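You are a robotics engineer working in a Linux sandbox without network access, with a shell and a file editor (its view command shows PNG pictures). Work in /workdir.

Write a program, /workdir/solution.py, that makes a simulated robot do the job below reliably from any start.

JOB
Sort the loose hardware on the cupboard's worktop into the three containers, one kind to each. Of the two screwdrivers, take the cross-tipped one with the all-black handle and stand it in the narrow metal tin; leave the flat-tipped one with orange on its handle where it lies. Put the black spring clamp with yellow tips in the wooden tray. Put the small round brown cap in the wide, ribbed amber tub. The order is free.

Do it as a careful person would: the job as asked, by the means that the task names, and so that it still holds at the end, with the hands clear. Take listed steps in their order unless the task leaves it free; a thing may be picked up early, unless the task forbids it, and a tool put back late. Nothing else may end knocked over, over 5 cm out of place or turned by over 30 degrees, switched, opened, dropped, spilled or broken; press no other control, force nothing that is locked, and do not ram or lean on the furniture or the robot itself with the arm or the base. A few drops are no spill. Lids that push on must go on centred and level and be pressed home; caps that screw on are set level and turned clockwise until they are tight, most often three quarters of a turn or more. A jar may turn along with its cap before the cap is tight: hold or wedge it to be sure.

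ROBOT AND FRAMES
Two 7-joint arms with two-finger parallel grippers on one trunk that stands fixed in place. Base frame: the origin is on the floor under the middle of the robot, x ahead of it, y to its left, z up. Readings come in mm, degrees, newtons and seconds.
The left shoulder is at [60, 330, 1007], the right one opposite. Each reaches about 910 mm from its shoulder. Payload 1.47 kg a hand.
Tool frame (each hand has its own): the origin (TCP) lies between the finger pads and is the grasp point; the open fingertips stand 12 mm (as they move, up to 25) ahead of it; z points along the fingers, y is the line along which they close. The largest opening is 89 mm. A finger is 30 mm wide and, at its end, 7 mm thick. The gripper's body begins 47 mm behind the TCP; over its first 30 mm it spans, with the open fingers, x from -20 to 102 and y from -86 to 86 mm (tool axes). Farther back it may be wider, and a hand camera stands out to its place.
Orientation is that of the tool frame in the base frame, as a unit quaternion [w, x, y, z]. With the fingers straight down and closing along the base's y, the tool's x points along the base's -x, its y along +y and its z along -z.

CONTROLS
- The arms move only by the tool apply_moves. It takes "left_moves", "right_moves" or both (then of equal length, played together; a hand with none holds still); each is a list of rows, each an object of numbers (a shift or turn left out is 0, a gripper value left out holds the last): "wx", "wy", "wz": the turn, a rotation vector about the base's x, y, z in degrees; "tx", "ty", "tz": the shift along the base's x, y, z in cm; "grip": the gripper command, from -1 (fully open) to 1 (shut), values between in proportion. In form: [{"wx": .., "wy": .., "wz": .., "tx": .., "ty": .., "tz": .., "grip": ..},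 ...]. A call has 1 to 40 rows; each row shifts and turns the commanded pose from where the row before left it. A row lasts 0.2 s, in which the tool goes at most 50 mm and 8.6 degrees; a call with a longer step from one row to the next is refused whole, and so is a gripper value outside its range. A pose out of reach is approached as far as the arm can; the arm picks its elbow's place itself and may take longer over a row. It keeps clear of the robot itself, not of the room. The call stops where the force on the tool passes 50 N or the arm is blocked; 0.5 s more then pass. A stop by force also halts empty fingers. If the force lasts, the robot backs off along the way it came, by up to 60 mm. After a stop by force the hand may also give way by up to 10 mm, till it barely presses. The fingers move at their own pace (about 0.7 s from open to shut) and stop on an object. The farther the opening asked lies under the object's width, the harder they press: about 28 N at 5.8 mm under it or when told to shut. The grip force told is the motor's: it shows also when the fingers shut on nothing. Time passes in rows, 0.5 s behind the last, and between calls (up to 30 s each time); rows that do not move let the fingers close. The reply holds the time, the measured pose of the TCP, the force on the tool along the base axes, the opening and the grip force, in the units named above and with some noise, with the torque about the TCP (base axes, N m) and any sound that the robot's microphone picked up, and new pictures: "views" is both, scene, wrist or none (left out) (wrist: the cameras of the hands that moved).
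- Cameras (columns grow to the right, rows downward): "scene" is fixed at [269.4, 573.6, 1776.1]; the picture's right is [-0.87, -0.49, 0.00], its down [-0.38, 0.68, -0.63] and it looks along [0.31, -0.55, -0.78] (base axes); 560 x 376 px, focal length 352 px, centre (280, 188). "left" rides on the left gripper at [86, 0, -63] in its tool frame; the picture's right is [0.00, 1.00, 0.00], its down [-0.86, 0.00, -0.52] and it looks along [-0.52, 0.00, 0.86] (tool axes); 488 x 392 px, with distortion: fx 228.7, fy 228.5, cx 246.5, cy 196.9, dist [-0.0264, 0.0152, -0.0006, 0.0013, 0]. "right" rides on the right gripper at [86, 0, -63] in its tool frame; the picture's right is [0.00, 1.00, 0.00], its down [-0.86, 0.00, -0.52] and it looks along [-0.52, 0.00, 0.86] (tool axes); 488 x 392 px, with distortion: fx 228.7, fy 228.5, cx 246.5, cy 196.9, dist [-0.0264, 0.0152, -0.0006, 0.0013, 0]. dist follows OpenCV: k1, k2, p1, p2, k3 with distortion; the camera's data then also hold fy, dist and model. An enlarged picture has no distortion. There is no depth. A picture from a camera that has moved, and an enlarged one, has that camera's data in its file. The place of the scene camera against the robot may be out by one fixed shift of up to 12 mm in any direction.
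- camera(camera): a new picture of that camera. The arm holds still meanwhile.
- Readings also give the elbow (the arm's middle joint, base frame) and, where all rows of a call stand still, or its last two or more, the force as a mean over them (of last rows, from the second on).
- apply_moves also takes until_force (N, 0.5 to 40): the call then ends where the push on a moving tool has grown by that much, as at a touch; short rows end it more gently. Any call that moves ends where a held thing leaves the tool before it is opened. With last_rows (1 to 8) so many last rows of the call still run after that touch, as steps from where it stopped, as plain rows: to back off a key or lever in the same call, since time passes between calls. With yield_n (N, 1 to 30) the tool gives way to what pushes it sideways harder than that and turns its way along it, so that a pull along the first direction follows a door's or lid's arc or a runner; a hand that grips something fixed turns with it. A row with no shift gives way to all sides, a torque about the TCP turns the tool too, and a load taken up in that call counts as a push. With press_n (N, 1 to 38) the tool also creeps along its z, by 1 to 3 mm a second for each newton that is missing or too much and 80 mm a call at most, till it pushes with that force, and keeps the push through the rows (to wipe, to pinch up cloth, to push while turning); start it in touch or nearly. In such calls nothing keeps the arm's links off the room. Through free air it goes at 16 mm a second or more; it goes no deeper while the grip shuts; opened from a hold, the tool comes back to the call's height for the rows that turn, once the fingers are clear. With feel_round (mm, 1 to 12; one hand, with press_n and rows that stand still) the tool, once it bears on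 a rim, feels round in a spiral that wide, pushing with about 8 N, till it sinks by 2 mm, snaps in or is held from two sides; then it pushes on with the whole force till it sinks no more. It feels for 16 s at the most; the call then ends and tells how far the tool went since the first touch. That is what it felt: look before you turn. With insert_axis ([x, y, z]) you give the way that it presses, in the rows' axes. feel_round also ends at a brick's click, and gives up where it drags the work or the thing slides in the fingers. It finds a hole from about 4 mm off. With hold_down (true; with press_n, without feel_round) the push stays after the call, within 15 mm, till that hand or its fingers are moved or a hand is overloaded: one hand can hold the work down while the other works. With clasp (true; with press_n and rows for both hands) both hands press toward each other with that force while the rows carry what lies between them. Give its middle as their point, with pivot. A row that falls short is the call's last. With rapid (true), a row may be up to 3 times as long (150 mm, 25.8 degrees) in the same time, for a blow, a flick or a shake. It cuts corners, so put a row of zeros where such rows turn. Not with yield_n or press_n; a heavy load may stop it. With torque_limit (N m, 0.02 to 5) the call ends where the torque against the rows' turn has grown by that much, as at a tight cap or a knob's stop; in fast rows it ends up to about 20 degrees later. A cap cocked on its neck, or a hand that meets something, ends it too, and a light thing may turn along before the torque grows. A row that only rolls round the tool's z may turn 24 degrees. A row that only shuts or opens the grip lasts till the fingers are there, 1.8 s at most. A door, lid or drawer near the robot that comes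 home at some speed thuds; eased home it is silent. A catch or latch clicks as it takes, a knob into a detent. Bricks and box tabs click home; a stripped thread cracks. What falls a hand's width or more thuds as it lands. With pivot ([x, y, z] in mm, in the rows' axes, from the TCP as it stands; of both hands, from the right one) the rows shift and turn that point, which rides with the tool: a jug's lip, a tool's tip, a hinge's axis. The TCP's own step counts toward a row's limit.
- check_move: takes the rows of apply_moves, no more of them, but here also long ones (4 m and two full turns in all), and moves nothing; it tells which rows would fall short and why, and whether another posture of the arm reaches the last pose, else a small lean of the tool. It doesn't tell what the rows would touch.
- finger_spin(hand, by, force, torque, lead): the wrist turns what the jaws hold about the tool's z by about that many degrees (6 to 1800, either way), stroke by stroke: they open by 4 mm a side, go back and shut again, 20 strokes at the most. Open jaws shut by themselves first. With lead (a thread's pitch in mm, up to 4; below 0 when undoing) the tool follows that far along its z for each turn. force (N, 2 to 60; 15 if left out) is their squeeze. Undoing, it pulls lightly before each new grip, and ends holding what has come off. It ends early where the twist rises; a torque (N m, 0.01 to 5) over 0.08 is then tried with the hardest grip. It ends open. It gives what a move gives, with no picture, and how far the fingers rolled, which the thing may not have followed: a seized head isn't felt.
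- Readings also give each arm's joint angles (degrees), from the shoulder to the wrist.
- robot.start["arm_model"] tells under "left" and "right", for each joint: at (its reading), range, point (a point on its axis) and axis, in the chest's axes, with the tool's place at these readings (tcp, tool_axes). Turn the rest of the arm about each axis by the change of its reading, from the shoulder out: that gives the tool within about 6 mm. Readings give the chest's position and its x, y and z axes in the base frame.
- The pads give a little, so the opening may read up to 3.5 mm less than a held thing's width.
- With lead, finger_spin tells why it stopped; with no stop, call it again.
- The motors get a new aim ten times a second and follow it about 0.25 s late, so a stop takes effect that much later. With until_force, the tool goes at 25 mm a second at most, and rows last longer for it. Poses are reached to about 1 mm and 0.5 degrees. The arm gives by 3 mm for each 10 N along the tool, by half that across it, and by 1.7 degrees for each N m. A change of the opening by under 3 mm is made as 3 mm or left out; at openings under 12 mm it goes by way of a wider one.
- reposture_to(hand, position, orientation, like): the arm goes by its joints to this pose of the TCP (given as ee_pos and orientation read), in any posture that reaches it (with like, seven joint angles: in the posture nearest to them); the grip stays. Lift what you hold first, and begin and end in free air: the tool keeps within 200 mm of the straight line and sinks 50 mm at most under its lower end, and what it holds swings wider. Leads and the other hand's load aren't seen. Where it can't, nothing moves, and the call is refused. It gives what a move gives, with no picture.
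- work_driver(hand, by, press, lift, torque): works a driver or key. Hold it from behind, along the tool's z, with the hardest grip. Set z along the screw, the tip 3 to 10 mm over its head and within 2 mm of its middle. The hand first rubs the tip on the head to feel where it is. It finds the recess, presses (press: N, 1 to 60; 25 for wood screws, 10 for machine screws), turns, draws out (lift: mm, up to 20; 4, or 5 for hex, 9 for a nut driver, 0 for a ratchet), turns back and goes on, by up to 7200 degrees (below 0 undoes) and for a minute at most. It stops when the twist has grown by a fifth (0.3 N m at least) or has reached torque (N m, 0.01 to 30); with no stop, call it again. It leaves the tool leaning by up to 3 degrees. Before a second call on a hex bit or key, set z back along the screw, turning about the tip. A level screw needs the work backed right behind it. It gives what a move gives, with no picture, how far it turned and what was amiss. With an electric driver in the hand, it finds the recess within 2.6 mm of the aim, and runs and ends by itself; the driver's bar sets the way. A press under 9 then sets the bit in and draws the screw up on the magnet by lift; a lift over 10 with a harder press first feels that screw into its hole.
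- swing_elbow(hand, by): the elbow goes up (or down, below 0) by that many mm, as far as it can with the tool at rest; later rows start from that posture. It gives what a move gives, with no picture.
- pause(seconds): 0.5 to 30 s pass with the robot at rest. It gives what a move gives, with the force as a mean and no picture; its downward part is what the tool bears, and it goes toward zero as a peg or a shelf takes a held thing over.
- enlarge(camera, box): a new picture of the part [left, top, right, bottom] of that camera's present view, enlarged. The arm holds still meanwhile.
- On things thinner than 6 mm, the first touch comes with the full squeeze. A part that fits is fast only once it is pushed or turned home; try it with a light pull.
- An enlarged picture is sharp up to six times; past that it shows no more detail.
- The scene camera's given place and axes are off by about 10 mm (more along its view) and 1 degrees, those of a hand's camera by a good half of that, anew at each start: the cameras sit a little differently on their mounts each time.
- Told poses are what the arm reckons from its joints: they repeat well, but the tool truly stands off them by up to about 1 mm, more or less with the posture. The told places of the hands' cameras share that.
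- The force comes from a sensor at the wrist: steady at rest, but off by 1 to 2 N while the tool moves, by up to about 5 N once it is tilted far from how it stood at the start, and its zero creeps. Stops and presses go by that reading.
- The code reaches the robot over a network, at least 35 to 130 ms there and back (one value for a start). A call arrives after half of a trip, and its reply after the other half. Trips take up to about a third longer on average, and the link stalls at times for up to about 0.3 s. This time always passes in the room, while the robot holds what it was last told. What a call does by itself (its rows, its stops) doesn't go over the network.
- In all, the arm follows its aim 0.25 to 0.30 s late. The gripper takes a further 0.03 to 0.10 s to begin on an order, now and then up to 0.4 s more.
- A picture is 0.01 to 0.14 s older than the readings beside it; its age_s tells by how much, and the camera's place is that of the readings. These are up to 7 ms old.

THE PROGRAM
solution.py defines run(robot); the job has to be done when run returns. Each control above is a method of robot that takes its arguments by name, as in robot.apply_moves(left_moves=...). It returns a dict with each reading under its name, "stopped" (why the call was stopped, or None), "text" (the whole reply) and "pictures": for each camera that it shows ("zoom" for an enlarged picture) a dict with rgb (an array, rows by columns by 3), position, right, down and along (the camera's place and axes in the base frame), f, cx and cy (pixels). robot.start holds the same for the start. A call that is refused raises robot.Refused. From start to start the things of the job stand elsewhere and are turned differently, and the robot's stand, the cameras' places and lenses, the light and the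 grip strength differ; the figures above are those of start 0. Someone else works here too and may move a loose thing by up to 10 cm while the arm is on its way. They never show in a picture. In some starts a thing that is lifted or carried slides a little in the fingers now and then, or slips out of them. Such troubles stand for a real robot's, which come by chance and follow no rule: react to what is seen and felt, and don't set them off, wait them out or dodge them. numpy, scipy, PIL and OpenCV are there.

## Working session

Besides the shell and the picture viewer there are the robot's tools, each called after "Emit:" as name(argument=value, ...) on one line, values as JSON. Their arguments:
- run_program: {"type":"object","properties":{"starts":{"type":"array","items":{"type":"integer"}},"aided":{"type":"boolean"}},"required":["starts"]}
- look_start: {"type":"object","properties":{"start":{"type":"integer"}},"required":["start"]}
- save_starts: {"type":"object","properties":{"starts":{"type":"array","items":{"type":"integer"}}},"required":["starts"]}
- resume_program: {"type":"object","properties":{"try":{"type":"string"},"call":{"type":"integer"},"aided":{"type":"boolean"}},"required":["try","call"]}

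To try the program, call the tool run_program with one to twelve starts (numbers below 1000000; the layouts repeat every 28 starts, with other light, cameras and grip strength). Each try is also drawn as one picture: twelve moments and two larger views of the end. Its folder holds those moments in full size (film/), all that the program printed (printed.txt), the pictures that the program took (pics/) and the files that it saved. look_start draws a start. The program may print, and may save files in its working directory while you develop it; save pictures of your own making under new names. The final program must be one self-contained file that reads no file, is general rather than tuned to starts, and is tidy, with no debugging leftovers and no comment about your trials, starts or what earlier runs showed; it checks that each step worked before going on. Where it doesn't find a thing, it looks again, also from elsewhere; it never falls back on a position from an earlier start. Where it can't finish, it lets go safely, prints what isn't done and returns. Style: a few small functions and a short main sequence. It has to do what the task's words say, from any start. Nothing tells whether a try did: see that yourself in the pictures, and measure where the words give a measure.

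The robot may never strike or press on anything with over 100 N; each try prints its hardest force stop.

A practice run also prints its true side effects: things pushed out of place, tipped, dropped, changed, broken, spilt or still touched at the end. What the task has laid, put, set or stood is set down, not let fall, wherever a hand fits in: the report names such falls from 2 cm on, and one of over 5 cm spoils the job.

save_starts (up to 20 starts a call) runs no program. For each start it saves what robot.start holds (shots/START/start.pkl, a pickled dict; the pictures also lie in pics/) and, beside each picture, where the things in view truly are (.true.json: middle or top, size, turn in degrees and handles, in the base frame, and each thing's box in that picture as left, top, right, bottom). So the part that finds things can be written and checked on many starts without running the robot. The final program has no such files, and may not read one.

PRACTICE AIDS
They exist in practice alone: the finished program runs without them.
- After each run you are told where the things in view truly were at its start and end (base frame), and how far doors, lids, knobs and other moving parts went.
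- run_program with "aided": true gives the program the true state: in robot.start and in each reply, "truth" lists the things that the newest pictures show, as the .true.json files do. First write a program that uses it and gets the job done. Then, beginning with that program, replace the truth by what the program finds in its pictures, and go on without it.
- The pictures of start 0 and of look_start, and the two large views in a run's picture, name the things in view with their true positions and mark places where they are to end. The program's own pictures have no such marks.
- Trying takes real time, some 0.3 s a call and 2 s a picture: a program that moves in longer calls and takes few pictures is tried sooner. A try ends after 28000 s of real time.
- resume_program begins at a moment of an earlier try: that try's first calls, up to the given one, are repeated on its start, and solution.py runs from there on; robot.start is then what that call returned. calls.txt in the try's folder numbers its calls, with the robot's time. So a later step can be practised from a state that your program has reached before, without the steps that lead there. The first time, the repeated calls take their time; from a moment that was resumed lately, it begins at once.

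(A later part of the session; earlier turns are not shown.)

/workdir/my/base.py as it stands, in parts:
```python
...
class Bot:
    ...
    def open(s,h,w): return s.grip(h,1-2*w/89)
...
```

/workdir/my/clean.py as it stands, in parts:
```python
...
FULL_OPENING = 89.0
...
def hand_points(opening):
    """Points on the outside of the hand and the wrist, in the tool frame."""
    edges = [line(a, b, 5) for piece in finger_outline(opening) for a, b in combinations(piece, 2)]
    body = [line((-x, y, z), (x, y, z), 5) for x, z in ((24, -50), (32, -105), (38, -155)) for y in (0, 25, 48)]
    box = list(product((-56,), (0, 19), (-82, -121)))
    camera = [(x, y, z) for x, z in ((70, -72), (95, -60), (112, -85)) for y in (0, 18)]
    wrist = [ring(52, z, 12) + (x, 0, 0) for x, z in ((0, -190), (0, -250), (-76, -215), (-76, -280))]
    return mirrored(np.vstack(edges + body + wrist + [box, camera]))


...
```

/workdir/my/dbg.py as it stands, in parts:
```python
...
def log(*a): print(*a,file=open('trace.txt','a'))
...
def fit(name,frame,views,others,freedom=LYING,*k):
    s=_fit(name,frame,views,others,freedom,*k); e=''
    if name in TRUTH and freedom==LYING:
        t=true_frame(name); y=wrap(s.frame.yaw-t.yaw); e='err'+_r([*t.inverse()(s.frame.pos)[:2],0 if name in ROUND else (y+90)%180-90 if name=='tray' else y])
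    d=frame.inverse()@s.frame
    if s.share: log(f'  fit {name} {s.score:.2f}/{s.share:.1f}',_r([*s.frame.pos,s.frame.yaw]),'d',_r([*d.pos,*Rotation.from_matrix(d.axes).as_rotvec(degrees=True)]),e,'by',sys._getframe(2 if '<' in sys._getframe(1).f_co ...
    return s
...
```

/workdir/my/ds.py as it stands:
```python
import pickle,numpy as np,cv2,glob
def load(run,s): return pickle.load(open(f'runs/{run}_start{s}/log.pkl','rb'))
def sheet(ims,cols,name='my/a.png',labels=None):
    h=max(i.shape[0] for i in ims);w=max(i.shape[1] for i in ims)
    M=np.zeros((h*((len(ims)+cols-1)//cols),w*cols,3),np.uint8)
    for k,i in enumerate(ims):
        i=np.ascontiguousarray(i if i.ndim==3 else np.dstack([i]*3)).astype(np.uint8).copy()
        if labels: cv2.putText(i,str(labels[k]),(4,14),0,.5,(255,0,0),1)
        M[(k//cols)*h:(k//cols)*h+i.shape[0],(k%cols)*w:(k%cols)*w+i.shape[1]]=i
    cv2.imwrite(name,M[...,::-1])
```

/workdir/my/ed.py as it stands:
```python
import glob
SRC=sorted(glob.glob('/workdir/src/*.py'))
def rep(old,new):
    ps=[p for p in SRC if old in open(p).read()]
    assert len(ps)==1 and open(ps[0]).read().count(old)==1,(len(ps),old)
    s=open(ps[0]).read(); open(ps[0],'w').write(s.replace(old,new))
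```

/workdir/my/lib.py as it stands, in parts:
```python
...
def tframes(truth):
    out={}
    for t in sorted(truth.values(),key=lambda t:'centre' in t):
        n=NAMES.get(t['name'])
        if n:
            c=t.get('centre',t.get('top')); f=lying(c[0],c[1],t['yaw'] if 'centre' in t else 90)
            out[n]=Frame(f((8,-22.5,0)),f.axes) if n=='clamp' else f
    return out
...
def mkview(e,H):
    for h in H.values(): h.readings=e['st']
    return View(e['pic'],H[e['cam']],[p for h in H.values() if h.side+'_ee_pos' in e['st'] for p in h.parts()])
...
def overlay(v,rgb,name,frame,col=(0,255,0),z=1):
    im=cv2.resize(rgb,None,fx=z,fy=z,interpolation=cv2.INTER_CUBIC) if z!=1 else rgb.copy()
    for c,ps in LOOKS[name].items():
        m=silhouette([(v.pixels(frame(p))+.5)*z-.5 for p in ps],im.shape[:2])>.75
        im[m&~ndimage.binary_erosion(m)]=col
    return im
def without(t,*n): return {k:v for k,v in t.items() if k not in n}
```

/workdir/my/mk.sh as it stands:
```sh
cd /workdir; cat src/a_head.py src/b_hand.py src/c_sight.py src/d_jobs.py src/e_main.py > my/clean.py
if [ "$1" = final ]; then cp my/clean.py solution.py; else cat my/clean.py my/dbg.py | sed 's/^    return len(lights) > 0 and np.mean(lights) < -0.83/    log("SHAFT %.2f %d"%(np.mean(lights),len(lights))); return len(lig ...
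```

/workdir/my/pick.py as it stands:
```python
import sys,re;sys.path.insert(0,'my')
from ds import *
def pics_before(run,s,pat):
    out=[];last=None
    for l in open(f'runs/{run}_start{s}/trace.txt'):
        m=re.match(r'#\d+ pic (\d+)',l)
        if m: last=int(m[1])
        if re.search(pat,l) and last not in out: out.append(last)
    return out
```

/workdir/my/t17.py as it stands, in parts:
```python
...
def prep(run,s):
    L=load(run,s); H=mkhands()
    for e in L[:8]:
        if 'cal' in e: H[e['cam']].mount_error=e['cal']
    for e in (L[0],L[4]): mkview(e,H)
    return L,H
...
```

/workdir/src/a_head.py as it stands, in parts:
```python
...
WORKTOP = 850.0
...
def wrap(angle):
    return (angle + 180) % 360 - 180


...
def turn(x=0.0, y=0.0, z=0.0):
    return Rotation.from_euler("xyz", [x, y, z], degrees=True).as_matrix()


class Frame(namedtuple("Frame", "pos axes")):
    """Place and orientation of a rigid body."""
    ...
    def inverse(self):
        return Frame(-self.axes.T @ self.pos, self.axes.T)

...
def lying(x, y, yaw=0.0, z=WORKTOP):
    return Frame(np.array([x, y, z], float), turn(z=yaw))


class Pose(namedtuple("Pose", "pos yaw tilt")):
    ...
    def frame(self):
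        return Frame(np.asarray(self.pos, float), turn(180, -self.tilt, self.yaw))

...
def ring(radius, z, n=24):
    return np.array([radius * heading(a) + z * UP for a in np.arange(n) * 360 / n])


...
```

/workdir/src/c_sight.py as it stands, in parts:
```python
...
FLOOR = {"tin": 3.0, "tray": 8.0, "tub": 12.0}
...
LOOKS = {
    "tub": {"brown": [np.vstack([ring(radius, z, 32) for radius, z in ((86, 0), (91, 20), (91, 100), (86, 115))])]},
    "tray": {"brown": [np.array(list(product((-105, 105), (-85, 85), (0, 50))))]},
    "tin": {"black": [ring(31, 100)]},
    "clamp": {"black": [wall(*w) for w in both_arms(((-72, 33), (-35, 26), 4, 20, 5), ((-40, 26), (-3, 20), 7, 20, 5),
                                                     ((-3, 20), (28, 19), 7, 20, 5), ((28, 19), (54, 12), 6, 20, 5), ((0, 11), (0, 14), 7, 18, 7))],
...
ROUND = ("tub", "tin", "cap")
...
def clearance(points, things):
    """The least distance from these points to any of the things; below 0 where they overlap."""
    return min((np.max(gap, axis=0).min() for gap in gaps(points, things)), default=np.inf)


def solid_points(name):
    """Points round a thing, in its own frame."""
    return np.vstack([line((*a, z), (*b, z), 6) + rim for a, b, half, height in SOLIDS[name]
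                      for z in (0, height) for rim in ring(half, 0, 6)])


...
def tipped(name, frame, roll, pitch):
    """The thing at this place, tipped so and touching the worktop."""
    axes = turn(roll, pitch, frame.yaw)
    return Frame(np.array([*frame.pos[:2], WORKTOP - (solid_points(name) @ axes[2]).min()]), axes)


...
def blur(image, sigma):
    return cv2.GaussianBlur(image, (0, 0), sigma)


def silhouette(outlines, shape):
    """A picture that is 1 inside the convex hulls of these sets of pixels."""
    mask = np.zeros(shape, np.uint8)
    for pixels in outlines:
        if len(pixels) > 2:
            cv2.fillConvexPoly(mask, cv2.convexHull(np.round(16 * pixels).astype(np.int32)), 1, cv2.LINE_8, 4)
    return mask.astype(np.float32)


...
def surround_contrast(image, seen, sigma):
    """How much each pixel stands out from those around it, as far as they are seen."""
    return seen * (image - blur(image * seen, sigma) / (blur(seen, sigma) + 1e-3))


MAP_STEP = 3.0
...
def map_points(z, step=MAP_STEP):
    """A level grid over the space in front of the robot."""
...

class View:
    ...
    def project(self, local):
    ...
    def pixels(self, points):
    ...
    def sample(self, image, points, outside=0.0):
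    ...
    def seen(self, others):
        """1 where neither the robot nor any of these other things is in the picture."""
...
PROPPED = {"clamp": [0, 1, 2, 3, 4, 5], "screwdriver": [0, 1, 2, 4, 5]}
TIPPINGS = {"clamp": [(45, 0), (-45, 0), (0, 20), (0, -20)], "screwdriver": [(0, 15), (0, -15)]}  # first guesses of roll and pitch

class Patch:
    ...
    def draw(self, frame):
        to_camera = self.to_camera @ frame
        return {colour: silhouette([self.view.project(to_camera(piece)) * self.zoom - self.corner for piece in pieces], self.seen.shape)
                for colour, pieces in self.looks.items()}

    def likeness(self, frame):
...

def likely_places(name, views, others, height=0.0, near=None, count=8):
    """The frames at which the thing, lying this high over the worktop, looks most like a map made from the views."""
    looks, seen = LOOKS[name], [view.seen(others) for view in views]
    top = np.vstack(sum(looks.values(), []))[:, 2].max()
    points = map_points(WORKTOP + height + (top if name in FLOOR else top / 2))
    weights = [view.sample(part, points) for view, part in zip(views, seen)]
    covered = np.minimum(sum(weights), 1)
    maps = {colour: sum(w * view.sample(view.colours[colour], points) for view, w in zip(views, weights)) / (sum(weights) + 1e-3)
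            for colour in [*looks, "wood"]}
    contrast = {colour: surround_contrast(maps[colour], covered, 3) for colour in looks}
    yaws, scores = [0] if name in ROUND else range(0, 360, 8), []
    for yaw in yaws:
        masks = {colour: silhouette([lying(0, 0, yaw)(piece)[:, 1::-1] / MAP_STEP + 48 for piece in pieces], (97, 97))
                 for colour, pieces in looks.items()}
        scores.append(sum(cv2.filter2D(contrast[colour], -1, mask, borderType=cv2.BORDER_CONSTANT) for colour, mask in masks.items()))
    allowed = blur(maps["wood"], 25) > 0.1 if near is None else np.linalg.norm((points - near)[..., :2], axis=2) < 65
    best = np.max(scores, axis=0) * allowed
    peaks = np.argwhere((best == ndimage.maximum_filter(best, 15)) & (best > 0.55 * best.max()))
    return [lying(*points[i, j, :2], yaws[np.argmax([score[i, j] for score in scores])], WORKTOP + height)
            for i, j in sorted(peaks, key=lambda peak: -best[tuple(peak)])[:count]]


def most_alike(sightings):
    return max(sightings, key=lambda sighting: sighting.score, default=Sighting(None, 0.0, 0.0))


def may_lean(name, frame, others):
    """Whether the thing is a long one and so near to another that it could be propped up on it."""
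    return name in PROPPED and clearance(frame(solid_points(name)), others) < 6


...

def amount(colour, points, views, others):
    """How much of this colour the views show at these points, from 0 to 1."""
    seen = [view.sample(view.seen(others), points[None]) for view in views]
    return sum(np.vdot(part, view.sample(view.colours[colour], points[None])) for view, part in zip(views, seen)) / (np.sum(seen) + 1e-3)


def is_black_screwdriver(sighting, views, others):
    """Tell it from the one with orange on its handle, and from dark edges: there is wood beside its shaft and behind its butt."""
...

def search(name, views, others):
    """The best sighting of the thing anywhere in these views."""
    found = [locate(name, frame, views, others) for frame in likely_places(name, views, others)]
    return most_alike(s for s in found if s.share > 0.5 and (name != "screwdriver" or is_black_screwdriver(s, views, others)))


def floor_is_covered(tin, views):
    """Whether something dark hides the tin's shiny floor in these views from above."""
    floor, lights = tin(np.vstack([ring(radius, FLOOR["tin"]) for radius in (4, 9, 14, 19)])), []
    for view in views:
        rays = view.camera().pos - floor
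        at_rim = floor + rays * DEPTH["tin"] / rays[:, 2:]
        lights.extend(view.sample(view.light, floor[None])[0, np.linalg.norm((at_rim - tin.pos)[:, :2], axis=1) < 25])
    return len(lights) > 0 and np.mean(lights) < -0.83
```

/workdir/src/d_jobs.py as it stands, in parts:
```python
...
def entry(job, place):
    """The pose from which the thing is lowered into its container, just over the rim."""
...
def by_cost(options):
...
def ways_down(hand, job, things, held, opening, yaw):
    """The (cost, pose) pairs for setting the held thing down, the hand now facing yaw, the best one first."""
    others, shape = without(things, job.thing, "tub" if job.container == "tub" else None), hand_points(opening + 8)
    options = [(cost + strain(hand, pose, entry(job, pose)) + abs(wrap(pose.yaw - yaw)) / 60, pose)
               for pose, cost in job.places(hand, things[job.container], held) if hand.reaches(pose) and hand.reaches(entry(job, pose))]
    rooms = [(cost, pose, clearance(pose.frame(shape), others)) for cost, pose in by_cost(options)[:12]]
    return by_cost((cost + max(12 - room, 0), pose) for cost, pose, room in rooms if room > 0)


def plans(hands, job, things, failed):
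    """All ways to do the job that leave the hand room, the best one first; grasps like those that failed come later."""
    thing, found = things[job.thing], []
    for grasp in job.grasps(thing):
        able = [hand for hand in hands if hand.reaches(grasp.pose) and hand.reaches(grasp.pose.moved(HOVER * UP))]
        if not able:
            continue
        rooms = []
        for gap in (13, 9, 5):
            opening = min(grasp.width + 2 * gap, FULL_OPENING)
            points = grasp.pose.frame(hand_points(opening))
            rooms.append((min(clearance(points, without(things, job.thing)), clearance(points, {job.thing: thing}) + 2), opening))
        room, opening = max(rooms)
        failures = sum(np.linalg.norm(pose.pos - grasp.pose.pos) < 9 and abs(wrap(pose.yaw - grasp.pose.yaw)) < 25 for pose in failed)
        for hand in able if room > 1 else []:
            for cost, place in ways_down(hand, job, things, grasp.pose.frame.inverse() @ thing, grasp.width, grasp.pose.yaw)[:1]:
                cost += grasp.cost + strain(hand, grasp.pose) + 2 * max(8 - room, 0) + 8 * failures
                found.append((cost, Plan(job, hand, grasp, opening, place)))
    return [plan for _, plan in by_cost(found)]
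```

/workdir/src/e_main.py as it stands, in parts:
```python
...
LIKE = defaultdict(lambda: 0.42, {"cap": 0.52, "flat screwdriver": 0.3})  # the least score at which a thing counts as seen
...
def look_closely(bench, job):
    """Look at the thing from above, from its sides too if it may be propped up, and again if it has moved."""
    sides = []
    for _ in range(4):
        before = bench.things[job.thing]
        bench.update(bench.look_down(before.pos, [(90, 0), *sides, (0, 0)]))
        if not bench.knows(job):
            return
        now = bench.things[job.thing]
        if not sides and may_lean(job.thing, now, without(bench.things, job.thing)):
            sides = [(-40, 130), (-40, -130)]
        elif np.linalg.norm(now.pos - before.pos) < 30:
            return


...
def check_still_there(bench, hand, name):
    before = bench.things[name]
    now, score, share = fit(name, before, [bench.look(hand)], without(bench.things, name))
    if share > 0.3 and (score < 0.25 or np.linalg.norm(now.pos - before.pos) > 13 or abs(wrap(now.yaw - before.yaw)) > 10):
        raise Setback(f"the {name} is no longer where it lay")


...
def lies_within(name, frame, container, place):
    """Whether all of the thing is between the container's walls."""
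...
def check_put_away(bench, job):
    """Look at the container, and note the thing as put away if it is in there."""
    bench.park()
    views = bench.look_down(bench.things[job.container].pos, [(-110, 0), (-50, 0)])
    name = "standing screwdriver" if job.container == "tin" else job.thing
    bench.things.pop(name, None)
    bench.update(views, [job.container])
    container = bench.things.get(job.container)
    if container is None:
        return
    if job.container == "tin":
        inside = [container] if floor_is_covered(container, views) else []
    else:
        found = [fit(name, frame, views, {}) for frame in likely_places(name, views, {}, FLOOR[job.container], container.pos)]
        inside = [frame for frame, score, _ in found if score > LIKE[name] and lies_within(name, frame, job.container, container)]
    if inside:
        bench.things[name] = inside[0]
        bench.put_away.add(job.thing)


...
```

```bash
cd /workdir && for s in 13 11; do grep -B1 "SETBACK the screwdriver is no" runs/018_start$s/trace.txt | grep fit | cut -c1-90 | head -5; done; grep -B6 -m1 "did not come" runs/018_start12/trace.txt | cut -c1-190; echo; grep -B9 -m1 "did not close" runs/018_start20/trace.txt | grep -v " pic " | cut -c1-150;  cat > my/v2.py <<'EOF'
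exec(open('my/lib.py').read()); exec(open('my/pick.py').read())
ims=[]
for s in (13,11):
    L=load('018',s); i=pics_before('018',s,'SETBACK the screwdriver is no')[1]; ims.append(L[i]['pic']['rgb'])
L=load('018',12); i=pics_before('018',12,'did not come')[0]; ims.append(L[i-1]['pic']['rgb'])
L=load('018',20); i=pics_before('018',20,'did not close')[0]; ims+=[L[k]['pic']['rgb'] for k in (i-1,i)]; print(L[i]['truth']['clamp'])
i=pics_before('018',20,'screwdriver or the tin')[0]; ims.append(L[i-6]['pic']['rgb']); print(L[i]['truth']['clamp'],L[i]['truth']['screwdriver'])
sheet(ims,3)
EOF
python my/v2.py; rm -f trace.txt
```

```text
  fit screwdriver 0.03/0.5 [482 -64 850 -116] d [-23 -18 0 0 0 5] err[-85 -59 1] by check_
  fit screwdriver 0.57/0.7 [495 -182 850 -118] d [13 4 0 0 0 0] err[14 6 -1] by check_stil
  fit screwdriver 0.62/0.7 [494 -183 850 -118] d [15 3 0 0 0 0] err[15 6 -1] by check_stil
  fit screwdriver 0.73/1.0 [493 -176 850 -57] d [13 -1 0 0 0 0] err[12 4 0] by check_still
  fit screwdriver 0.74/1.0 [493 -177 850 -57] d [14 -1 0 0 0 0] err[13 4 0] by check_still
  fit screwdriver 0.52/1.0 [456 58 868 42] d [-16 0 5 0 0 0] err[-12 0 0] by check_still_t
  fit screwdriver 0.46/1.0 [454 57 869 42] d [-17 0 5 0 0 0] err[-14 0 0] by check_still_t
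  fit screwdriver 0.56/1.0 [457 59 870 42] d [-14 0 4 0 0 0] err[-11 0 0] by check_still_t
  fit screwdriver 0.52/1.0 [455 57 868 43] d [-16 0 5 0 0 1] err[-13 0 1] by check_still_t
  fit screwdriver 0.58/1.0 [458 60 869 42] d [-13 0 4 0 0 -1] err[-10 0 0] by check_still_
#275 t=391.7 l n=3   [627 -42 1094] j [60 31 -34 119 -2 -60 18] el [180 181 1235] w 6.1 27.0 F [-1.4, -0.7, -1.1] 
#276 t=398.6 l n=33  uf [626 -43 996] j [57 46 -30 116 3 -71 20] el [215 142 1178] w 6.1 27.0 F [-1.0, -0.4, -1.5] row 29 (left hand): the arm was blocked (hand on something 
#277 t=401.1 l n=11  uf [626 -42 999] j [56 46 -29 116 3 -71 19] el [216 143 1178] w 6.1 26.5 F [-1.1, -0.3, -1.2] row 6 (left hand): the arm was blocked (hand on something o
#278 t=402.9 l n=12  uf [627 -41 989] j [55 48 -29 115 4 -73 20] el [221 140 1170] w 6.1 27.4 F [-1.5, -0.2, -1.4] row 7 (left hand): the arm was blocked (hand on something o
#279 t=404.1 l n=10  uf [628 -41 990] j [55 48 -28 115 4 -73 19] el [222 140 1169] w 6.1 26.7 F [-1.1, -0.4, -1.3] row 4 (left hand): the arm was blocked (hand on something o
#280 t=406.9 l n=11   [627 -42 1093] j [58 30 -31 119 -2 -60 16] el [183 186 1237] w 6.1 26.8 F [-1.3, -0.5, -1.2] 
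SETBACK the screwdriver did not come to rest in the tin

#106 t=148.2 l n=1 g=-0.89  [508 146 1092] j [1 -22 21 129 3 42 10] el [-7 312 1296] w 84.0 0.0 F [0.3, -0.9, -0.3] 
#108 t=151.5 l n=13   [543 137 976] j [12 7 6 108 12 62 -81] el [144 307 1292] w 84.0 0.2 F [0.5, 0.2, -0.4] 
  fit clamp 0.60/0.7 [543 138 850 -94] d [0 -1 0 0 0 -1] err[-2 7 -6] by check_still_there
#110 t=156.8 l n=23  uf [542 137 875] j [12 14 7 117 14 47 -84] el [176 300 1279] w 84.0 0.1 F [0.5, 0.3, -0.5] 
  fit clamp 0.62/0.7 [542 140 850 -93] d [-2 -1 0 0 0 0] err[-4 7 -5] by check_still_there
#112 t=162.5 l n=1 g=1.00  [547 136 885] j [12 13 6 117 14 46 -83] el [172 301 1281] w 32.9 28.4 F [2.5, 0.2, 11.8] 
#113 t=164.2 l n=1 g=-0.89  [547 136 885] j [12 13 7 117 14 47 -83] el [172 301 1281] w 84.3 0.1 F [0.5, 0.3, -0.5] 
SETBACK the fingers did not close on the clamp
{'name': 'spring clamp', 'centre': [558.0, 145.0, 891.0], 'size': [152.0, 43.0, 23.0], 'yaw': -88.0, 'tilt': 42, 'foot_top_z': [861.0, 922.0], 'handles': [[540.0, 182.0, 881.0]]}
{'name': 'spring clamp', 'centre': [537.0, 138.0, 903.0], 'size': [152.0, 43.0, 23.0], 'yaw': -90.0, 'tilt': 96, 'foot_top_z': [869.0, 938.0], 'handles': [[539.0, 177.0, 888.0]]} {'name': 'cross screwdriver', 'centre': [535.0, 20.0, 882.0], 'size': [204.0, 34.0, 31.0], 'yaw': 72.0, 'tilt': 101, 'foot_top_z': [841.0, 924.0], 'handles': [[518.0, -33.0, 870.0]]}
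```

View /workdir/my/a.png

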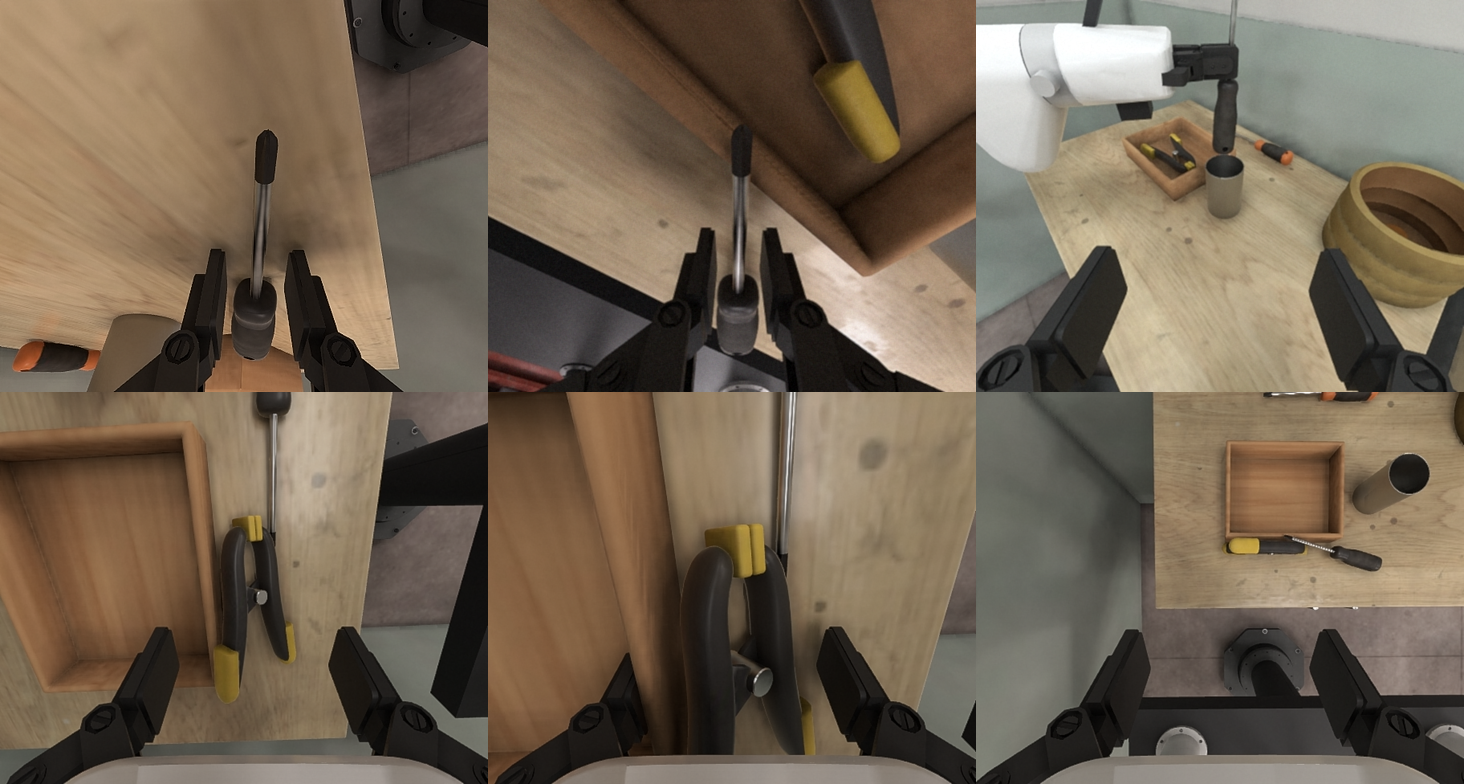

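```bash
cd /workdir && awk '/held thing left/{f=1} /did not close/{f=0} f' runs/018_start20/trace.txt | grep "fit clamp\|PLAN\|pic" | grep -v "fit clamp 0.[0-2]" | cut -c1-80 | tail -24; echo; awk '/DROPPED screwdriver/{f=1} /was not found/{if(f)n++} f&&n<1' runs/018_start20/trace.txt | grep "fit clamp\|fit screw" | awk '$3+0>0.3' | cut -c1-80; grep -m1 "blocked" runs/018_start12/calls.txt | cut -c1-300; python - <<'EOF'
import pickle
L=pickle.load(open('/workdir/runs/018_start12/log.pkl','rb'))
print({e['st'].get('stopped') for e in L})
EOF
```

```text
  fit clamp 0.37/0.9 [500 154 861 88] d [6 2 -12 16 -12 1]  by most_alike
  fit clamp 0.39/0.9 [502 154 857 88] d [-6 0 -23 3 23 -1]  by most_alike
#89 pic 23 left
#92 pic 24 left
  fit clamp 0.52/0.8 [543 138 850 -93] d [-1 -2 0 0 0 -1] err[-1 8 -5] by locate
  fit clamp 0.62/0.9 [548 139 865 -88] d [-2 -10 -17 -1 8 -1]  by most_alike
  fit clamp 0.34/0.9 [530 135 893 -89] d [3 -16 -3 -1 13 19]  by most_alike
  fit clamp 0.48/0.9 [545 146 858 -91] d [-2 2 -18 42 -4 4]  by most_alike
  fit clamp 0.51/0.7 [545 138 850 -92] d [-10 1 -28 5 18 0]  by most_alike
#95 pic 25 left
#98 pic 26 left
#101 pic 27 left
#104 pic 28 left
  fit clamp 0.59/0.7 [544 138 850 -93] d [1 -5 0 0 0 -4] err[-2 8 -5] by locate
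  fit clamp 0.65/0.8 [550 139 867 -88] d [-1 3 1 0 1 0]  by most_alike
  fit clamp 0.64/0.8 [550 139 867 -88] d [-1 -8 -16 0 9 -2]  by most_alike
  fit clamp 0.61/0.7 [542 137 848 -92] d [1 24 -27 38 -6 -2]  by most_alike
  fit clamp 0.59/0.7 [546 137 854 -92] d [7 3 -19 11 -20 2]  by most_alike
  fit clamp 0.60/0.7 [545 138 851 -92] d [-10 2 -27 7 18 -1]  by most_alike
PLAN clamp tray left [544 137 876 -93 12] 58.0 84.0 -> [659 105 884 270 12]
#109 pic 29 left
  fit clamp 0.60/0.7 [543 138 850 -94] d [0 -1 0 0 0 -1] err[-2 7 -6] by check_s
#111 pic 30 left
  fit clamp 0.62/0.7 [542 140 850 -93] d [-2 -1 0 0 0 0] err[-4 7 -5] by check_s

  fit screwdriver 0.31/1.0 [631 -442 850 174] d [35 0 0 0 0 -2] err[-410 -234 10
{None}
```

```bash
cd /workdir && cat > my/t21.py <<'EOF'
exec(open('my/t17.py').read().split("for s in (24,8)")[0])
L,H=prep('018',20); i=pics_before('018',20,'screwdriver or the tin')[0]; T=tframes(L[i]['truth']); o=without(T,'screwdriver','clamp','cap')
for e in L[:i+1]:
    if 'cal' in e: H[e['cam']].mount_error=e['cal']
V=[mkview(e,H) for e in L[i-7:i+1]]
for f in likely_places('screwdriver',V,o):
    r=fit('screwdriver',f,V,o); print(f.pos.round(),round(f.yaw),'%.2f'%r.score,r.frame.pos.round(),round(r.frame.yaw))
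f=tipped('screwdriver',lying(535,24,72),0,-13); r=fit('screwdriver',f,V,o,PROPPED['screwdriver']); print(r.score,r.frame.pos,r.frame.pitch,is_black_screwdriver(r,V,o))
c=fit('clamp',tipped('clamp',lying(549,130,-90),90,0),V,o,PROPPED['clamp']); print(c.score,c.frame.pos,c.frame.roll,c.frame.pitch)
ims=[]
def crop(v,e,name,fr,z=3):
    im=overlay(v,e['pic']['rgb'],name,fr,z=z); u=(v.pixels(fr((0,0,12)))*z).astype(int); im=np.pad(im,((300,300),(300,300),(0,0)))
    return im[u[1]+300-170:u[1]+300+170,u[0]+300-220:u[0]+300+220]
ims=[crop(V[k],L[i-7+k],'clamp',c.frame) for k in (1,2,3)]
W=[mkview(L[k],H) for k in (25,26,27,28,29)]
c=fit('clamp',tipped('clamp',lying(550,139,-88),45,0),W,o,PROPPED['clamp']); print(c.score,c.frame.pos,c.frame.roll,c.frame.pitch)
ims+=[crop(W[k],L[25+k],'clamp',c.frame,2 if k==4 else 3) for k in (1,2,4)]
sheet(ims,3)
EOF
sed -n 22,27p my/lib.py; python my/t21.py; rm -f trace.txt
```

```text
def overlay(v,rgb,name,frame,col=(0,255,0),z=1):
    im=cv2.resize(rgb,None,fx=z,fy=z,interpolation=cv2.INTER_CUBIC) if z!=1 else rgb.copy()
    for c,ps in LOOKS[name].items():
        m=silhouette([(v.pixels(frame(p))+.5)*z-.5 for p in ps],im.shape[:2])>.75
        im[m&~ndimage.binary_erosion(m)]=col
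    return im
[ 666. -444.  850.] 176 0.31 [ 649. -443.  850.] 174
[528.  27. 850.] 80 0.28 [526.  28. 850.] 82
[507. -75. 850.] -104 0.19 [508. -76. 850.] -103
0.24676459 [532.7  19.1 876.2] 22.888670698161622 True
0.462867 [549.3 126.6 888.2] 85.84947025782411 -1.0442380234439148
0.66850096 [550.3 138.7 864.8] 40.75400754878219 -6.36949642762038
```

View /workdir/my/a.png

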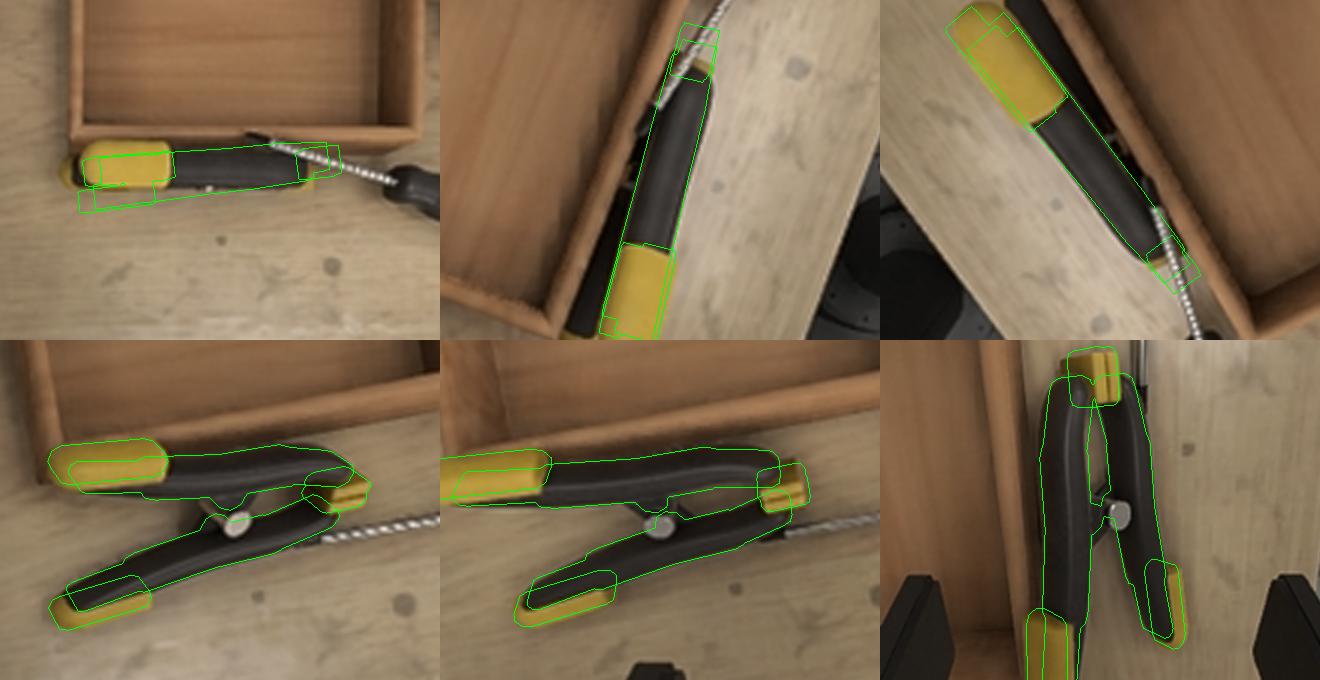

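```bash
cd /workdir && cp -r src my/src_018 && python - <<'EOF'
exec(open('my/ed.py').read())
rep('''    for pixels in outlines:
        if len(pixels) > 2:
            cv2.fillConvexPoly(mask, cv2.convexHull(np.round(16 * pixels).astype(np.int32)), 1, cv2.LINE_8, 4)
    return mask.astype(np.float32)
''','''    for pixels in outlines:
        paint(mask, pixels, 1)
    return mask.astype(np.float32)
''')
rep('''def silhouette(''','''def paint(image, pixels, value):
    if len(pixels) > 2:
        cv2.fillConvexPoly(image, cv2.convexHull(np.round(16 * pixels).astype(np.int32)), value, cv2.LINE_8, 4)


def silhouette(''')
rep('''        to_camera = self.to_camera @ frame
        return {colour: silhouette([self.view.project(to_camera(piece)) * self.zoom - self.corner for piece in pieces], self.seen.shape)
                for colour, pieces in self.looks.items()}
''','''        """Where each colour of the thing shows, nearer pieces hiding farther ones."""
        to_camera, labels = self.to_camera @ frame, np.zeros(self.seen.shape, np.uint8)
        pieces = [(to_camera(piece), label) for label, pieces in enumerate(self.looks.values(), 1) for piece in pieces]
        for piece, label in sorted(pieces, key=lambda entry: -np.linalg.norm(entry[0].mean(axis=0))):
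            paint(labels, self.view.project(piece) * self.zoom - self.corner, label)
        return {colour: np.float32(labels == label) for label, colour in enumerate(self.looks, 1)}
''')
rep('''    axes = turn(roll, pitch, frame.yaw)
    return Frame(np.array([*frame.pos[:2], WORKTOP - (solid_points(name) @ axes[2]).min()]), axes)
''','''    axes, shape = turn(roll, pitch, frame.yaw), solid_points(name)
    x, y, _ = frame(shape).mean(axis=0) - axes @ shape.mean(axis=0)
    return Frame(np.array([x, y, WORKTOP - (shape @ axes[2]).min()]), axes)
''')
rep('''[(45, 0), (-45, 0), (0, 20), (0, -20)], "screwdriver": [(0, 15), (0, -15)]}''','''[(45, 7), (-45, 7), (90, 10), (0, 20), (0, -20)], "screwdriver": [(0, 15), (0, -15)]}''')
s=open('src/c_sight.py').read()
a=s.index('def may_lean'); b=s.index('def amount')
s=s[:a]+'''def room_around(name, frame, others):
    return clearance(frame(solid_points(name)), others)


def locate(name, frame, views, others, floor=WORKTOP):
    """Fit the thing near this frame: lying flat or, if that looks more like it, on its edge or propped on a neighbour."""
    flat = fit(name, lying(*frame.pos[:2], frame.yaw, floor), views, others)
    if name not in PROPPED:
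        return flat
    room = room_around(name, flat.frame, others)
    guesses = [frame] if frame.axes[2, 2] < 0.999 else []
    if flat.score > 0.1 and (room < 6 or name == "clamp" and flat.score < 0.6):
        guesses += [tipped(name, flat.frame, *angles) for angles in TIPPINGS[name]]
    propped = most_alike(fit(name, guess, views, others, PROPPED[name]) for guess in guesses)
    return propped if propped.score > flat.score + (0.06 if room > -4 else 0) else flat


'''+s[b:]
open('src/c_sight.py','w').write(s)
rep('''        if not sides and may_lean(job.thing, now, without(bench.things, job.thing)):''',
    '''        if not sides and job.thing in PROPPED and room_around(job.thing, now, without(bench.things, job.thing)) < 6:''')
rep('''        found = [fit(name, frame, views, {}) for frame in likely_places(name, views, {}, FLOOR[job.container], container.pos)]
''','''        places = likely_places(name, views, {}, FLOOR[job.container], container.pos)
        found = [locate(name, frame, views, {}, frame.pos[2]) for frame in places]
''')
rep('''    if share > 0.3 and (score < 0.25 or np.linalg.norm(now.pos - before.pos) > 13 or abs(wrap(now.yaw - before.yaw)) > 10):
''','''    shift = before.inverse()(now.pos) * ((0.5, 1, 1) if name == "screwdriver" else 1)  # its place along the shaft is hard to see
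    if share > 0.3 and (score < 0.25 or np.linalg.norm(shift) > 14 or abs(wrap(now.yaw - before.yaw)) > 10):
''')
rep('''    wrist = [ring(52, z, 12) + (x, 0, 0) for x, z in ((0, -190), (0, -250), (-76, -215), (-76, -280))]''',
    '''    wrist = [ring(radius, z, 12) + (x, 0, 0) for x, radius, *ends in ((0, 52, -190, -250), (-76, 64, -215, -280)) for z in ends]''')
rep('''    rooms = [(cost, pose, clearance(pose.frame(shape), others)) for cost, pose in by_cost(options)[:12]]
''','''    rooms = [(cost, pose, min(clearance(pose.frame(shape), others), pose.frame(shape[shape[:, 2] < -45])[:, 2].min() - WORKTOP - 10))
             for cost, pose in by_cost(options)[:12]]
''')
rep('''        rooms = []
        for gap in (13, 9, 5):
            opening = min(grasp.width + 2 * gap, FULL_OPENING)
            points = grasp.pose.frame(hand_points(opening))
            rooms.append((min(clearance(points, without(things, job.thing)), clearance(points, {job.thing: thing}) + 2), opening))
''','''        rooms, closed = [], clearance(grasp.pose.frame(hand_points(grasp.width)), others)
        for gap in (13, 9, 5):
            opening = min(grasp.width + 2 * gap, FULL_OPENING)
            points = grasp.pose.frame(hand_points(opening))
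            rooms.append((min(closed, clearance(points, others), clearance(points, {job.thing: thing}) + 2), opening))
''')
rep('''    thing, found = things[job.thing], []''','''    thing, others, found = things[job.thing], without(things, job.thing), []''')
EOF
cat > my/t22.py <<'EOF'
exec(open('my/t17.py').read().split("for s in (24,8)")[0])
def surveys(L): return [i for i,e in enumerate(L) if 'cal' in e and e['cam']=='right']
def go(run,s,names,which):
    L,H=prep(run,s); seen=set()
    for i in surveys(L):
        for e in L[i-7:i+1]:
            if 'cal' in e: H[e['cam']].mount_error=e['cal']
        T=tframes(L[i]['truth'])
        for name in names:
            t=L[i]['truth'][name]; key=(name,tuple(t['centre']))
            up=t['centre'][2]>(867 if name=='screwdriver' else 865) or name=='clamp' and 8<t.get('tilt',0)<170
            if key in seen or up!=which or t['centre'][2]>940 or name=='clamp' and t['centre'][2]==871: continue
            seen.add(key); V=[mkview(e,H) for e in L[i-7:i+1]]; o=without(T,name,'cap' if i>8 and name=='screwdriver' else '')
            t0=time.time(); r=search(name,V,o)
            if r.frame is None: print(f'{run}/{s}',name[:5],'NONE',t['centre'],t.get('tilt')); continue
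            d=np.linalg.norm((r.frame((-8,22.5,12.5) if name=='clamp' else (-4,0,15.5))-t['centre']))
            if name=='clamp': d=min(d,np.linalg.norm(r.frame((-8,-22.5,12.5))-t['centre']))
            print(f'{run}/{s}',name[:3],'%.2f d%d y%d r%d p%d t%d %ds'%(r.score,d,wrap(r.frame.yaw-t['yaw']),r.frame.roll,r.frame.pitch,t.get('tilt',0),time.time()-t0),end=' | ',flush=True)
if sys.argv[1]=='tip':
    for run,s in [('013',27),('011',18),('014',27),('015',6),('016',9),('016',14),('016',16),('018',5),('018',13),('018',20),('018',11),('018',23)]: go(run,s,('clamp','screwdriver'),True)
else:
    for run,s in [('018',x) for x in (9,12,5,11,13,23)]+[('016',24),('016',8),('015',27),('014',1),('014',3)]: go(run,s,('clamp',),False)
EOF
python my/t22.py tip > my/o1.txt & python my/t22.py flat > my/o2.txt; wait; cat my/o1.txt; echo; echo; cat my/o2.txt; rm -f trace.txt
```

```text
013/27 cla 0.85 d3 y0 r-47 p-8 t47 5s | 013/27 cla 0.81 d3 y0 r-54 p-9 t54 5s | 011/18 scr 0.76 d6 y1 r0 p15 t21 4s | 014/27 cla 0.73 d5 y0 r-3 p35 t36 6s | 015/6 cla 0.74 d3 y0 r19 p22 t29 4s | 016/9 cla 0.80 d1 y0 r-55 p-7 t61 5s | 016/14 cla 0.79 d2 y0 r7 p29 t29 4s | 016/16 cla 0.79 d6 y0 r-22 p19 t30 5s | 018/5 cla 0.76 d1 y0 r3 p49 t46 4s | 018/13 cla 0.78 d15 y-4 r9 p18 t32 2s | 018/20 cla 0.80 d2 y0 r44 p-8 t42 6s | 018/20 cla 0.00 d579 y97 r0 p0 t90 1s | 018/20 cla 0.00 d543 y-81 r0 p0 t96 2s | 018/20 scr 0.58 d7 y4 r0 p15 t101 2s | 018/11 scr 0.33 d26 y11 r0 p0 t20 3s | 018/23 scr 0.36 d203 y-139 r0 p0 t20 4s | 

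018/9 cla 0.84 d1 y0 r0 p0 t2 3s | 018/9 cla 0.80 d2 y0 r0 p0 t178 0s | 018/12 cla 0.67 d1 y0 r0 p0 t4 0s | 018/12 cla 0.82 d1 y0 r0 p0 t178 0s | 018/5 cla 0.79 d0 y0 r0 p0 t2 0s | 018/11 cla 0.62 d2 y-1 r0 p0 t4 0s | 018/11 cla 0.77 d0 y0 r0 p0 t178 0s | 018/13 cla 0.77 d3 y0 r0 p0 t2 0s | 018/23 cla 0.71 d1 y0 r0 p0 t2 0s | 018/23 cla 0.76 d2 y0 r0 p0 t178 0s | 016/24 cla 0.66 d2 y0 r0 p0 t2 0s | 016/24 cla 0.70 d1 y0 r0 p0 t178 3s | 016/8 cla 0.74 d2 y0 r9 p4 t7 2s | 016/8 cla 0.73 d3 y0 r0 p0 t178 0s | 015/27 cla 0.83 d1 y0 r0 p0 t2 3s | 015/27 cla 0.73 d1 y0 r0 p0 t2 0s | 014/1 cla 0.69 d2 y-1 r0 p0 t2 0s | 014/1 cla 0.78 d3 y0 r0 p0 t2 0s | 014/3 cla 0.80 d1 y0 r0 p0 t2 0s | 014/3 cla 0.84 d0 y0 r0 p0 t2 0s | 
```

```bash
cd /workdir && for s in 11 23; do awk '/DROPPED screwdriver/{f=1} /PLAN screw/{if(f)n++} f&&n<1' runs/018_start$s/trace.txt | grep "fit screw\|CAL" | awk '$3+0>0.25' | cut -c1-70 | head -7; echo; done; cat > my/t21.py <<'EOF'
exec(open('my/t17.py').read().split("for s in (24,8)")[0])
for s in (11,23):
    L,H=prep('018',s); i=[i for i,e in enumerate(L) if 'cal' in e][-1]; T=tframes(L[i]['truth']); o=without(T,'screwdriver','cap')
    for e in L[:i+1]:
        if 'cal' in e: H[e['cam']].mount_error=e['cal']
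    V=[mkview(e,H) for e in L[i-7:i+1]]; print(L[i]['truth']['screwdriver']['centre'],L[i]['truth']['screwdriver']['yaw'])
    for f in likely_places('screwdriver',V,o)[:4]:
        r=fit('screwdriver',f,V,o); q=locate('screwdriver',f,V,o); print(f.pos.round(),round(f.yaw),'%.2f'%r.score,r.frame.pos.round(),round(r.frame.yaw),'room %d'%room_around('screwdriver',r.frame,o),'%.2f'%q.score,is_black_screwdriver(q,V,o))
L,H=prep('018',20); i=pics_before('018',20,'clamp or the tray')[0]; T=tframes(L[i]['truth']); o=without(T,'clamp','cap'); V=[mkview(e,H) for e in L[i-7:i+1]]
for f in likely_places('clamp',V,o): print(f.pos.round(),round(f.yaw),'%.2f'%fit('clamp',f,V,o).score)
EOF
python my/t21.py; rm -f trace.txt
```

```text
  fit screwdriver 0.34/1.0 [593 -441 850 174] d [49 4 0 0 0 -2] err[-2
  fit screwdriver 0.42/0.9 [459 83 850 53] d [4 7 0 0 0 5] err[7 16 11
  fit screwdriver 0.57/0.9 [466 79 859 49] d [5 -8 -15 0 -21 -4]  by m
  fit screwdriver 0.58/0.9 [466 78 860 48] d [-4 -9 -17 -1 8 -5]  by m
  fit screwdriver 0.30/1.0 [533 -442 850 6] d [11 -4 0 0 0 6] err[-289
  fit screwdriver 0.37/1.0 [893 -171 850 96] d [6 -3 0 0 0 0] err[159 
  fit screwdriver 0.40/1.0 [687 363 850 -174] d [-32 5 0 0 0 2] err[36

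  fit screwdriver 0.30/0.9 [467 -89 850 39] d [5 -2 0 0 0 -1] err[11 5
  fit screwdriver 0.83/0.9 [467 -93 872 36] d [-2 -4 -5 1 -31 -3]  by 
  fit screwdriver 0.83/0.9 [467 -94 871 36] d [-5 -4 -5 -1 -1 -3]  by 
  fit screwdriver 0.28/1.0 [477 -392 850 176] d [3 2 0 0 0 0] err[-155
  fit screwdriver 0.32/0.8 [521 -393 850 2] d [-1 -6 0 0 0 2] err[-119
  fit screwdriver 0.34/0.8 [518 -377 872 -2] d [-2 16 -4 1 -2 -4]  by 
  fit screwdriver 0.70/0.9 [467 -91 850 36] d [2 2 0 0 0 1] err[10 3 1

[465.0, 66.0, 887.0] 42.0
[ 642. -441.  850.] 176 0.34 [ 611. -442.  850.] 174 room 41 0.34 False
[462.  75. 850.] 48 0.33 [459.  83. 850.] 54 room 6 0.33 True
[396.  -3. 850.] -128 0.14 [394.  -2. 850.] -133 room 53 0.14 False
[ 522. -438.  850.] 0 0.32 [ 564. -442.  850.] 6 room 74 0.32 False
[461.0, -99.0, 888.0] 35.0
[462. -90. 850.] 40 0.00 [467. -88. 850.] 39 room -3 0.00 True
[ 381. -156.  850.] -144 0.07 [ 383. -154.  850.] -144 room 62 0.07 False
[ 777. -390.  850.] 176 0.00 [ 772. -393.  850.] 177 room -17 0.00 False
[ 480. -390.  850.] 176 0.28 [ 478. -392.  850.] 176 room 14 0.28 True
[ 642. -462.  850.] 8 0.00
[ 642. -420.  850.] -8 0.00
[ 699. -462.  850.] 8 0.00
[ 717. -420.  850.] -8 0.00
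[ 921. -279.  850.] -80 0.00
[ 963. -270.  850.] -96 0.00
```

```bash
cd /workdir && python - <<'EOF'
exec(open('my/ed.py').read())
s=open('src/c_sight.py').read()
a=s.index('def likely_places'); b=s.index('def most_alike')
s=s[:a]+'''def likely_places(name, views, others, stance, near=None, count=8):
    """The frames, shifted and turned from this stance, at which the thing looks most like a map made from the views."""
    looks = {colour: [stance(piece) for piece in pieces] for colour, pieces in LOOKS[name].items()}
    top = np.vstack(sum(looks.values(), []))[:, 2].max()
    points = map_points(top if name in FLOOR else 0.6 * top + 0.4 * WORKTOP)
    weights = [view.sample(view.seen(others), points) for view in views]
    maps = {colour: sum(w * view.sample(view.colours[colour], points) for view, w in zip(views, weights)) / (sum(weights) + 1e-3)
            for colour in [*looks, "wood"]}
    contrast = {colour: surround_contrast(maps[colour], np.minimum(sum(weights), 1), 3) for colour in looks}

    def match(yaw):
        masks = {colour: silhouette([lying(0, 0, yaw)(piece)[:, 1::-1] / MAP_STEP + 48 for piece in pieces], (97, 97))
                 for colour, pieces in looks.items()}
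        parts = {colour: cv2.filter2D(contrast[colour], -1, mask, borderType=cv2.BORDER_CONSTANT) for colour, mask in masks.items()}
        shaft = parts.pop("steel", 0)
        return np.maximum([*parts.values()], 0).prod(axis=0) ** (1 / len(parts)) + shaft

    yaws = [0] if name in ROUND else range(0, 360, 8)
    scores = np.array([match(yaw) for yaw in yaws])
    allowed = blur(maps["wood"], 25) > 0.1 if near is None else np.linalg.norm((points - near)[..., :2], axis=2) < 65
    best = scores.max(axis=0) * allowed
    peaks = np.argwhere((best == ndimage.maximum_filter(best, 15)) & (best > 0.55 * best.max()))
    return [lying(*points[i, j, :2], yaws[scores[:, i, j].argmax()], 0) @ stance
            for i, j in sorted(peaks, key=lambda peak: -best[tuple(peak)])[:count]]


'''+s[b:]
a=s.index('def search('); b=s.index('def floor_is_covered')
s=s[:a]+'''def search(name, views, others, floor=WORKTOP, near=None):
    """The best sighting of the thing anywhere in these views, or only near a place."""
    found, flat = [], lying(0, 0, 0, floor)
    for stance in [flat] + [tipped(name, flat, *ON_EDGE)] * (name == "clamp"):
        if most_alike(found).score < 0.6:
            sightings = [locate(name, frame, views, others, floor) for frame in likely_places(name, views, others, stance, near)]
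            found += [s for s in sightings if s.share > 0.5 and (name != "screwdriver" or is_black_screwdriver(s, views, others))]
    return most_alike(found)


'''+s[b:]
open('src/c_sight.py','w').write(s)
rep('''TIPPINGS = {"clamp": [(45, 7), (-45, 7), (90, 10), (0, 20), (0, -20)], "screwdriver": [(0, 15), (0, -15)]}  # first guesses of roll and pitch''',
'''ON_EDGE = (90, 10)  # the clamp's roll and pitch
TIPPINGS = {"clamp": [(45, 7), (-45, 7), ON_EDGE, (0, 20), (0, -20)], "screwdriver": [(0, 15), (0, -15)]}  # first guesses''')
rep('''    if flat.score > 0.1 and (room < 6 or name == "clamp" and flat.score < 0.6):''','''    if room < 15 and flat.score < 0.8 or name == "clamp" and flat.score < 0.55:''')
rep('''        places = likely_places(name, views, {}, FLOOR[job.container], container.pos)
        found = [locate(name, frame, views, {}, frame.pos[2]) for frame in places]
        inside = [frame for frame, score, _ in found if score > LIKE[name] and lies_within(name, frame, job.container, container)]
    if inside:
        bench.things[name] = inside[0]
''','''        frame, score, _ = search(name, views, {}, WORKTOP + FLOOR[job.container], container.pos)
        inside = score > LIKE[name] and lies_within(name, frame, job.container, container)
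    if inside:
        bench.things[name] = frame
''')
rep('''        inside = [container] if floor_is_covered(container, views) else []''','''        frame, inside = container, floor_is_covered(container, views)''')
rep('''without(bench.things, job.thing)) < 6:''','''without(bench.things, job.thing)) < 10:''')
EOF
python my/t22.py tip > my/o1.txt & python my/t22.py flat > my/o2.txt; wait; cat my/o1.txt; echo; echo; cat my/o2.txt | sed 's/ cla//g; s/ r0 p0//g'; rm -f trace.txt
```

```text
013/27 cla 0.85 d3 y0 r-47 p-8 t47 5s | 013/27 cla 0.81 d3 y0 r-54 p-9 t54 5s | 011/18 scr 0.76 d6 y1 r0 p15 t21 5s | 014/27 cla 0.73 d5 y0 r-3 p35 t36 2s | 015/6 cla 0.74 d3 y0 r19 p22 t29 5s | 016/9 cla 0.79 d1 y0 r-55 p-7 t61 5s | 016/14 cla 0.79 d2 y0 r9 p30 t29 2s | 016/16 cla 0.79 d6 y0 r-22 p19 t30 2s | 018/5 cla 0.76 d1 y0 r3 p49 t46 2s | 018/13 cla 0.78 d14 y-4 r9 p18 t32 3s | 018/20 cla 0.80 d2 y0 r44 p-8 t42 5s | 018/20 cla 0.64 d2 y-1 r74 p-7 t90 5s | 018/20 cla 0.61 d1 y0 r74 p-10 t96 11s | 018/20 scr 0.58 d7 y4 r0 p15 t101 3s | 018/11 scr 0.77 d5 y0 r0 p15 t20 4s | 018/23 scr 0.84 d3 y0 r0 p15 t20 5s | 

018/9 0.84 d1 y0 t2 0s | 018/9 0.80 d2 y0 t178 0s | 018/12 0.67 d1 y0 t4 0s | 018/12 0.81 d1 y0 t178 0s | 018/5 0.79 d0 y0 t2 0s | 018/11 0.62 d2 y-1 t4 0s | 018/11 0.77 d1 y0 t178 0s | 018/13 0.77 d3 y0 t2 0s | 018/23 0.71 d1 y0 t2 0s | 018/23 0.76 d2 y0 t178 0s | 016/24 0.66 d2 y0 t2 0s | 016/24 0.70 d1 y0 t178 3s | 016/8 0.74 d2 y0 r9 p3 t7 10s | 016/8 0.73 d3 y0 t178 0s | 015/27 0.83 d1 y0 t2 3s | 015/27 0.73 d1 y0 t2 3s | 014/1 0.69 d3 y-1 t2 0s | 014/1 0.78 d3 y0 t2 0s | 014/3 0.80 d1 y0 t2 2s | 014/3 0.84 d0 y0 t2 0s | 
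```

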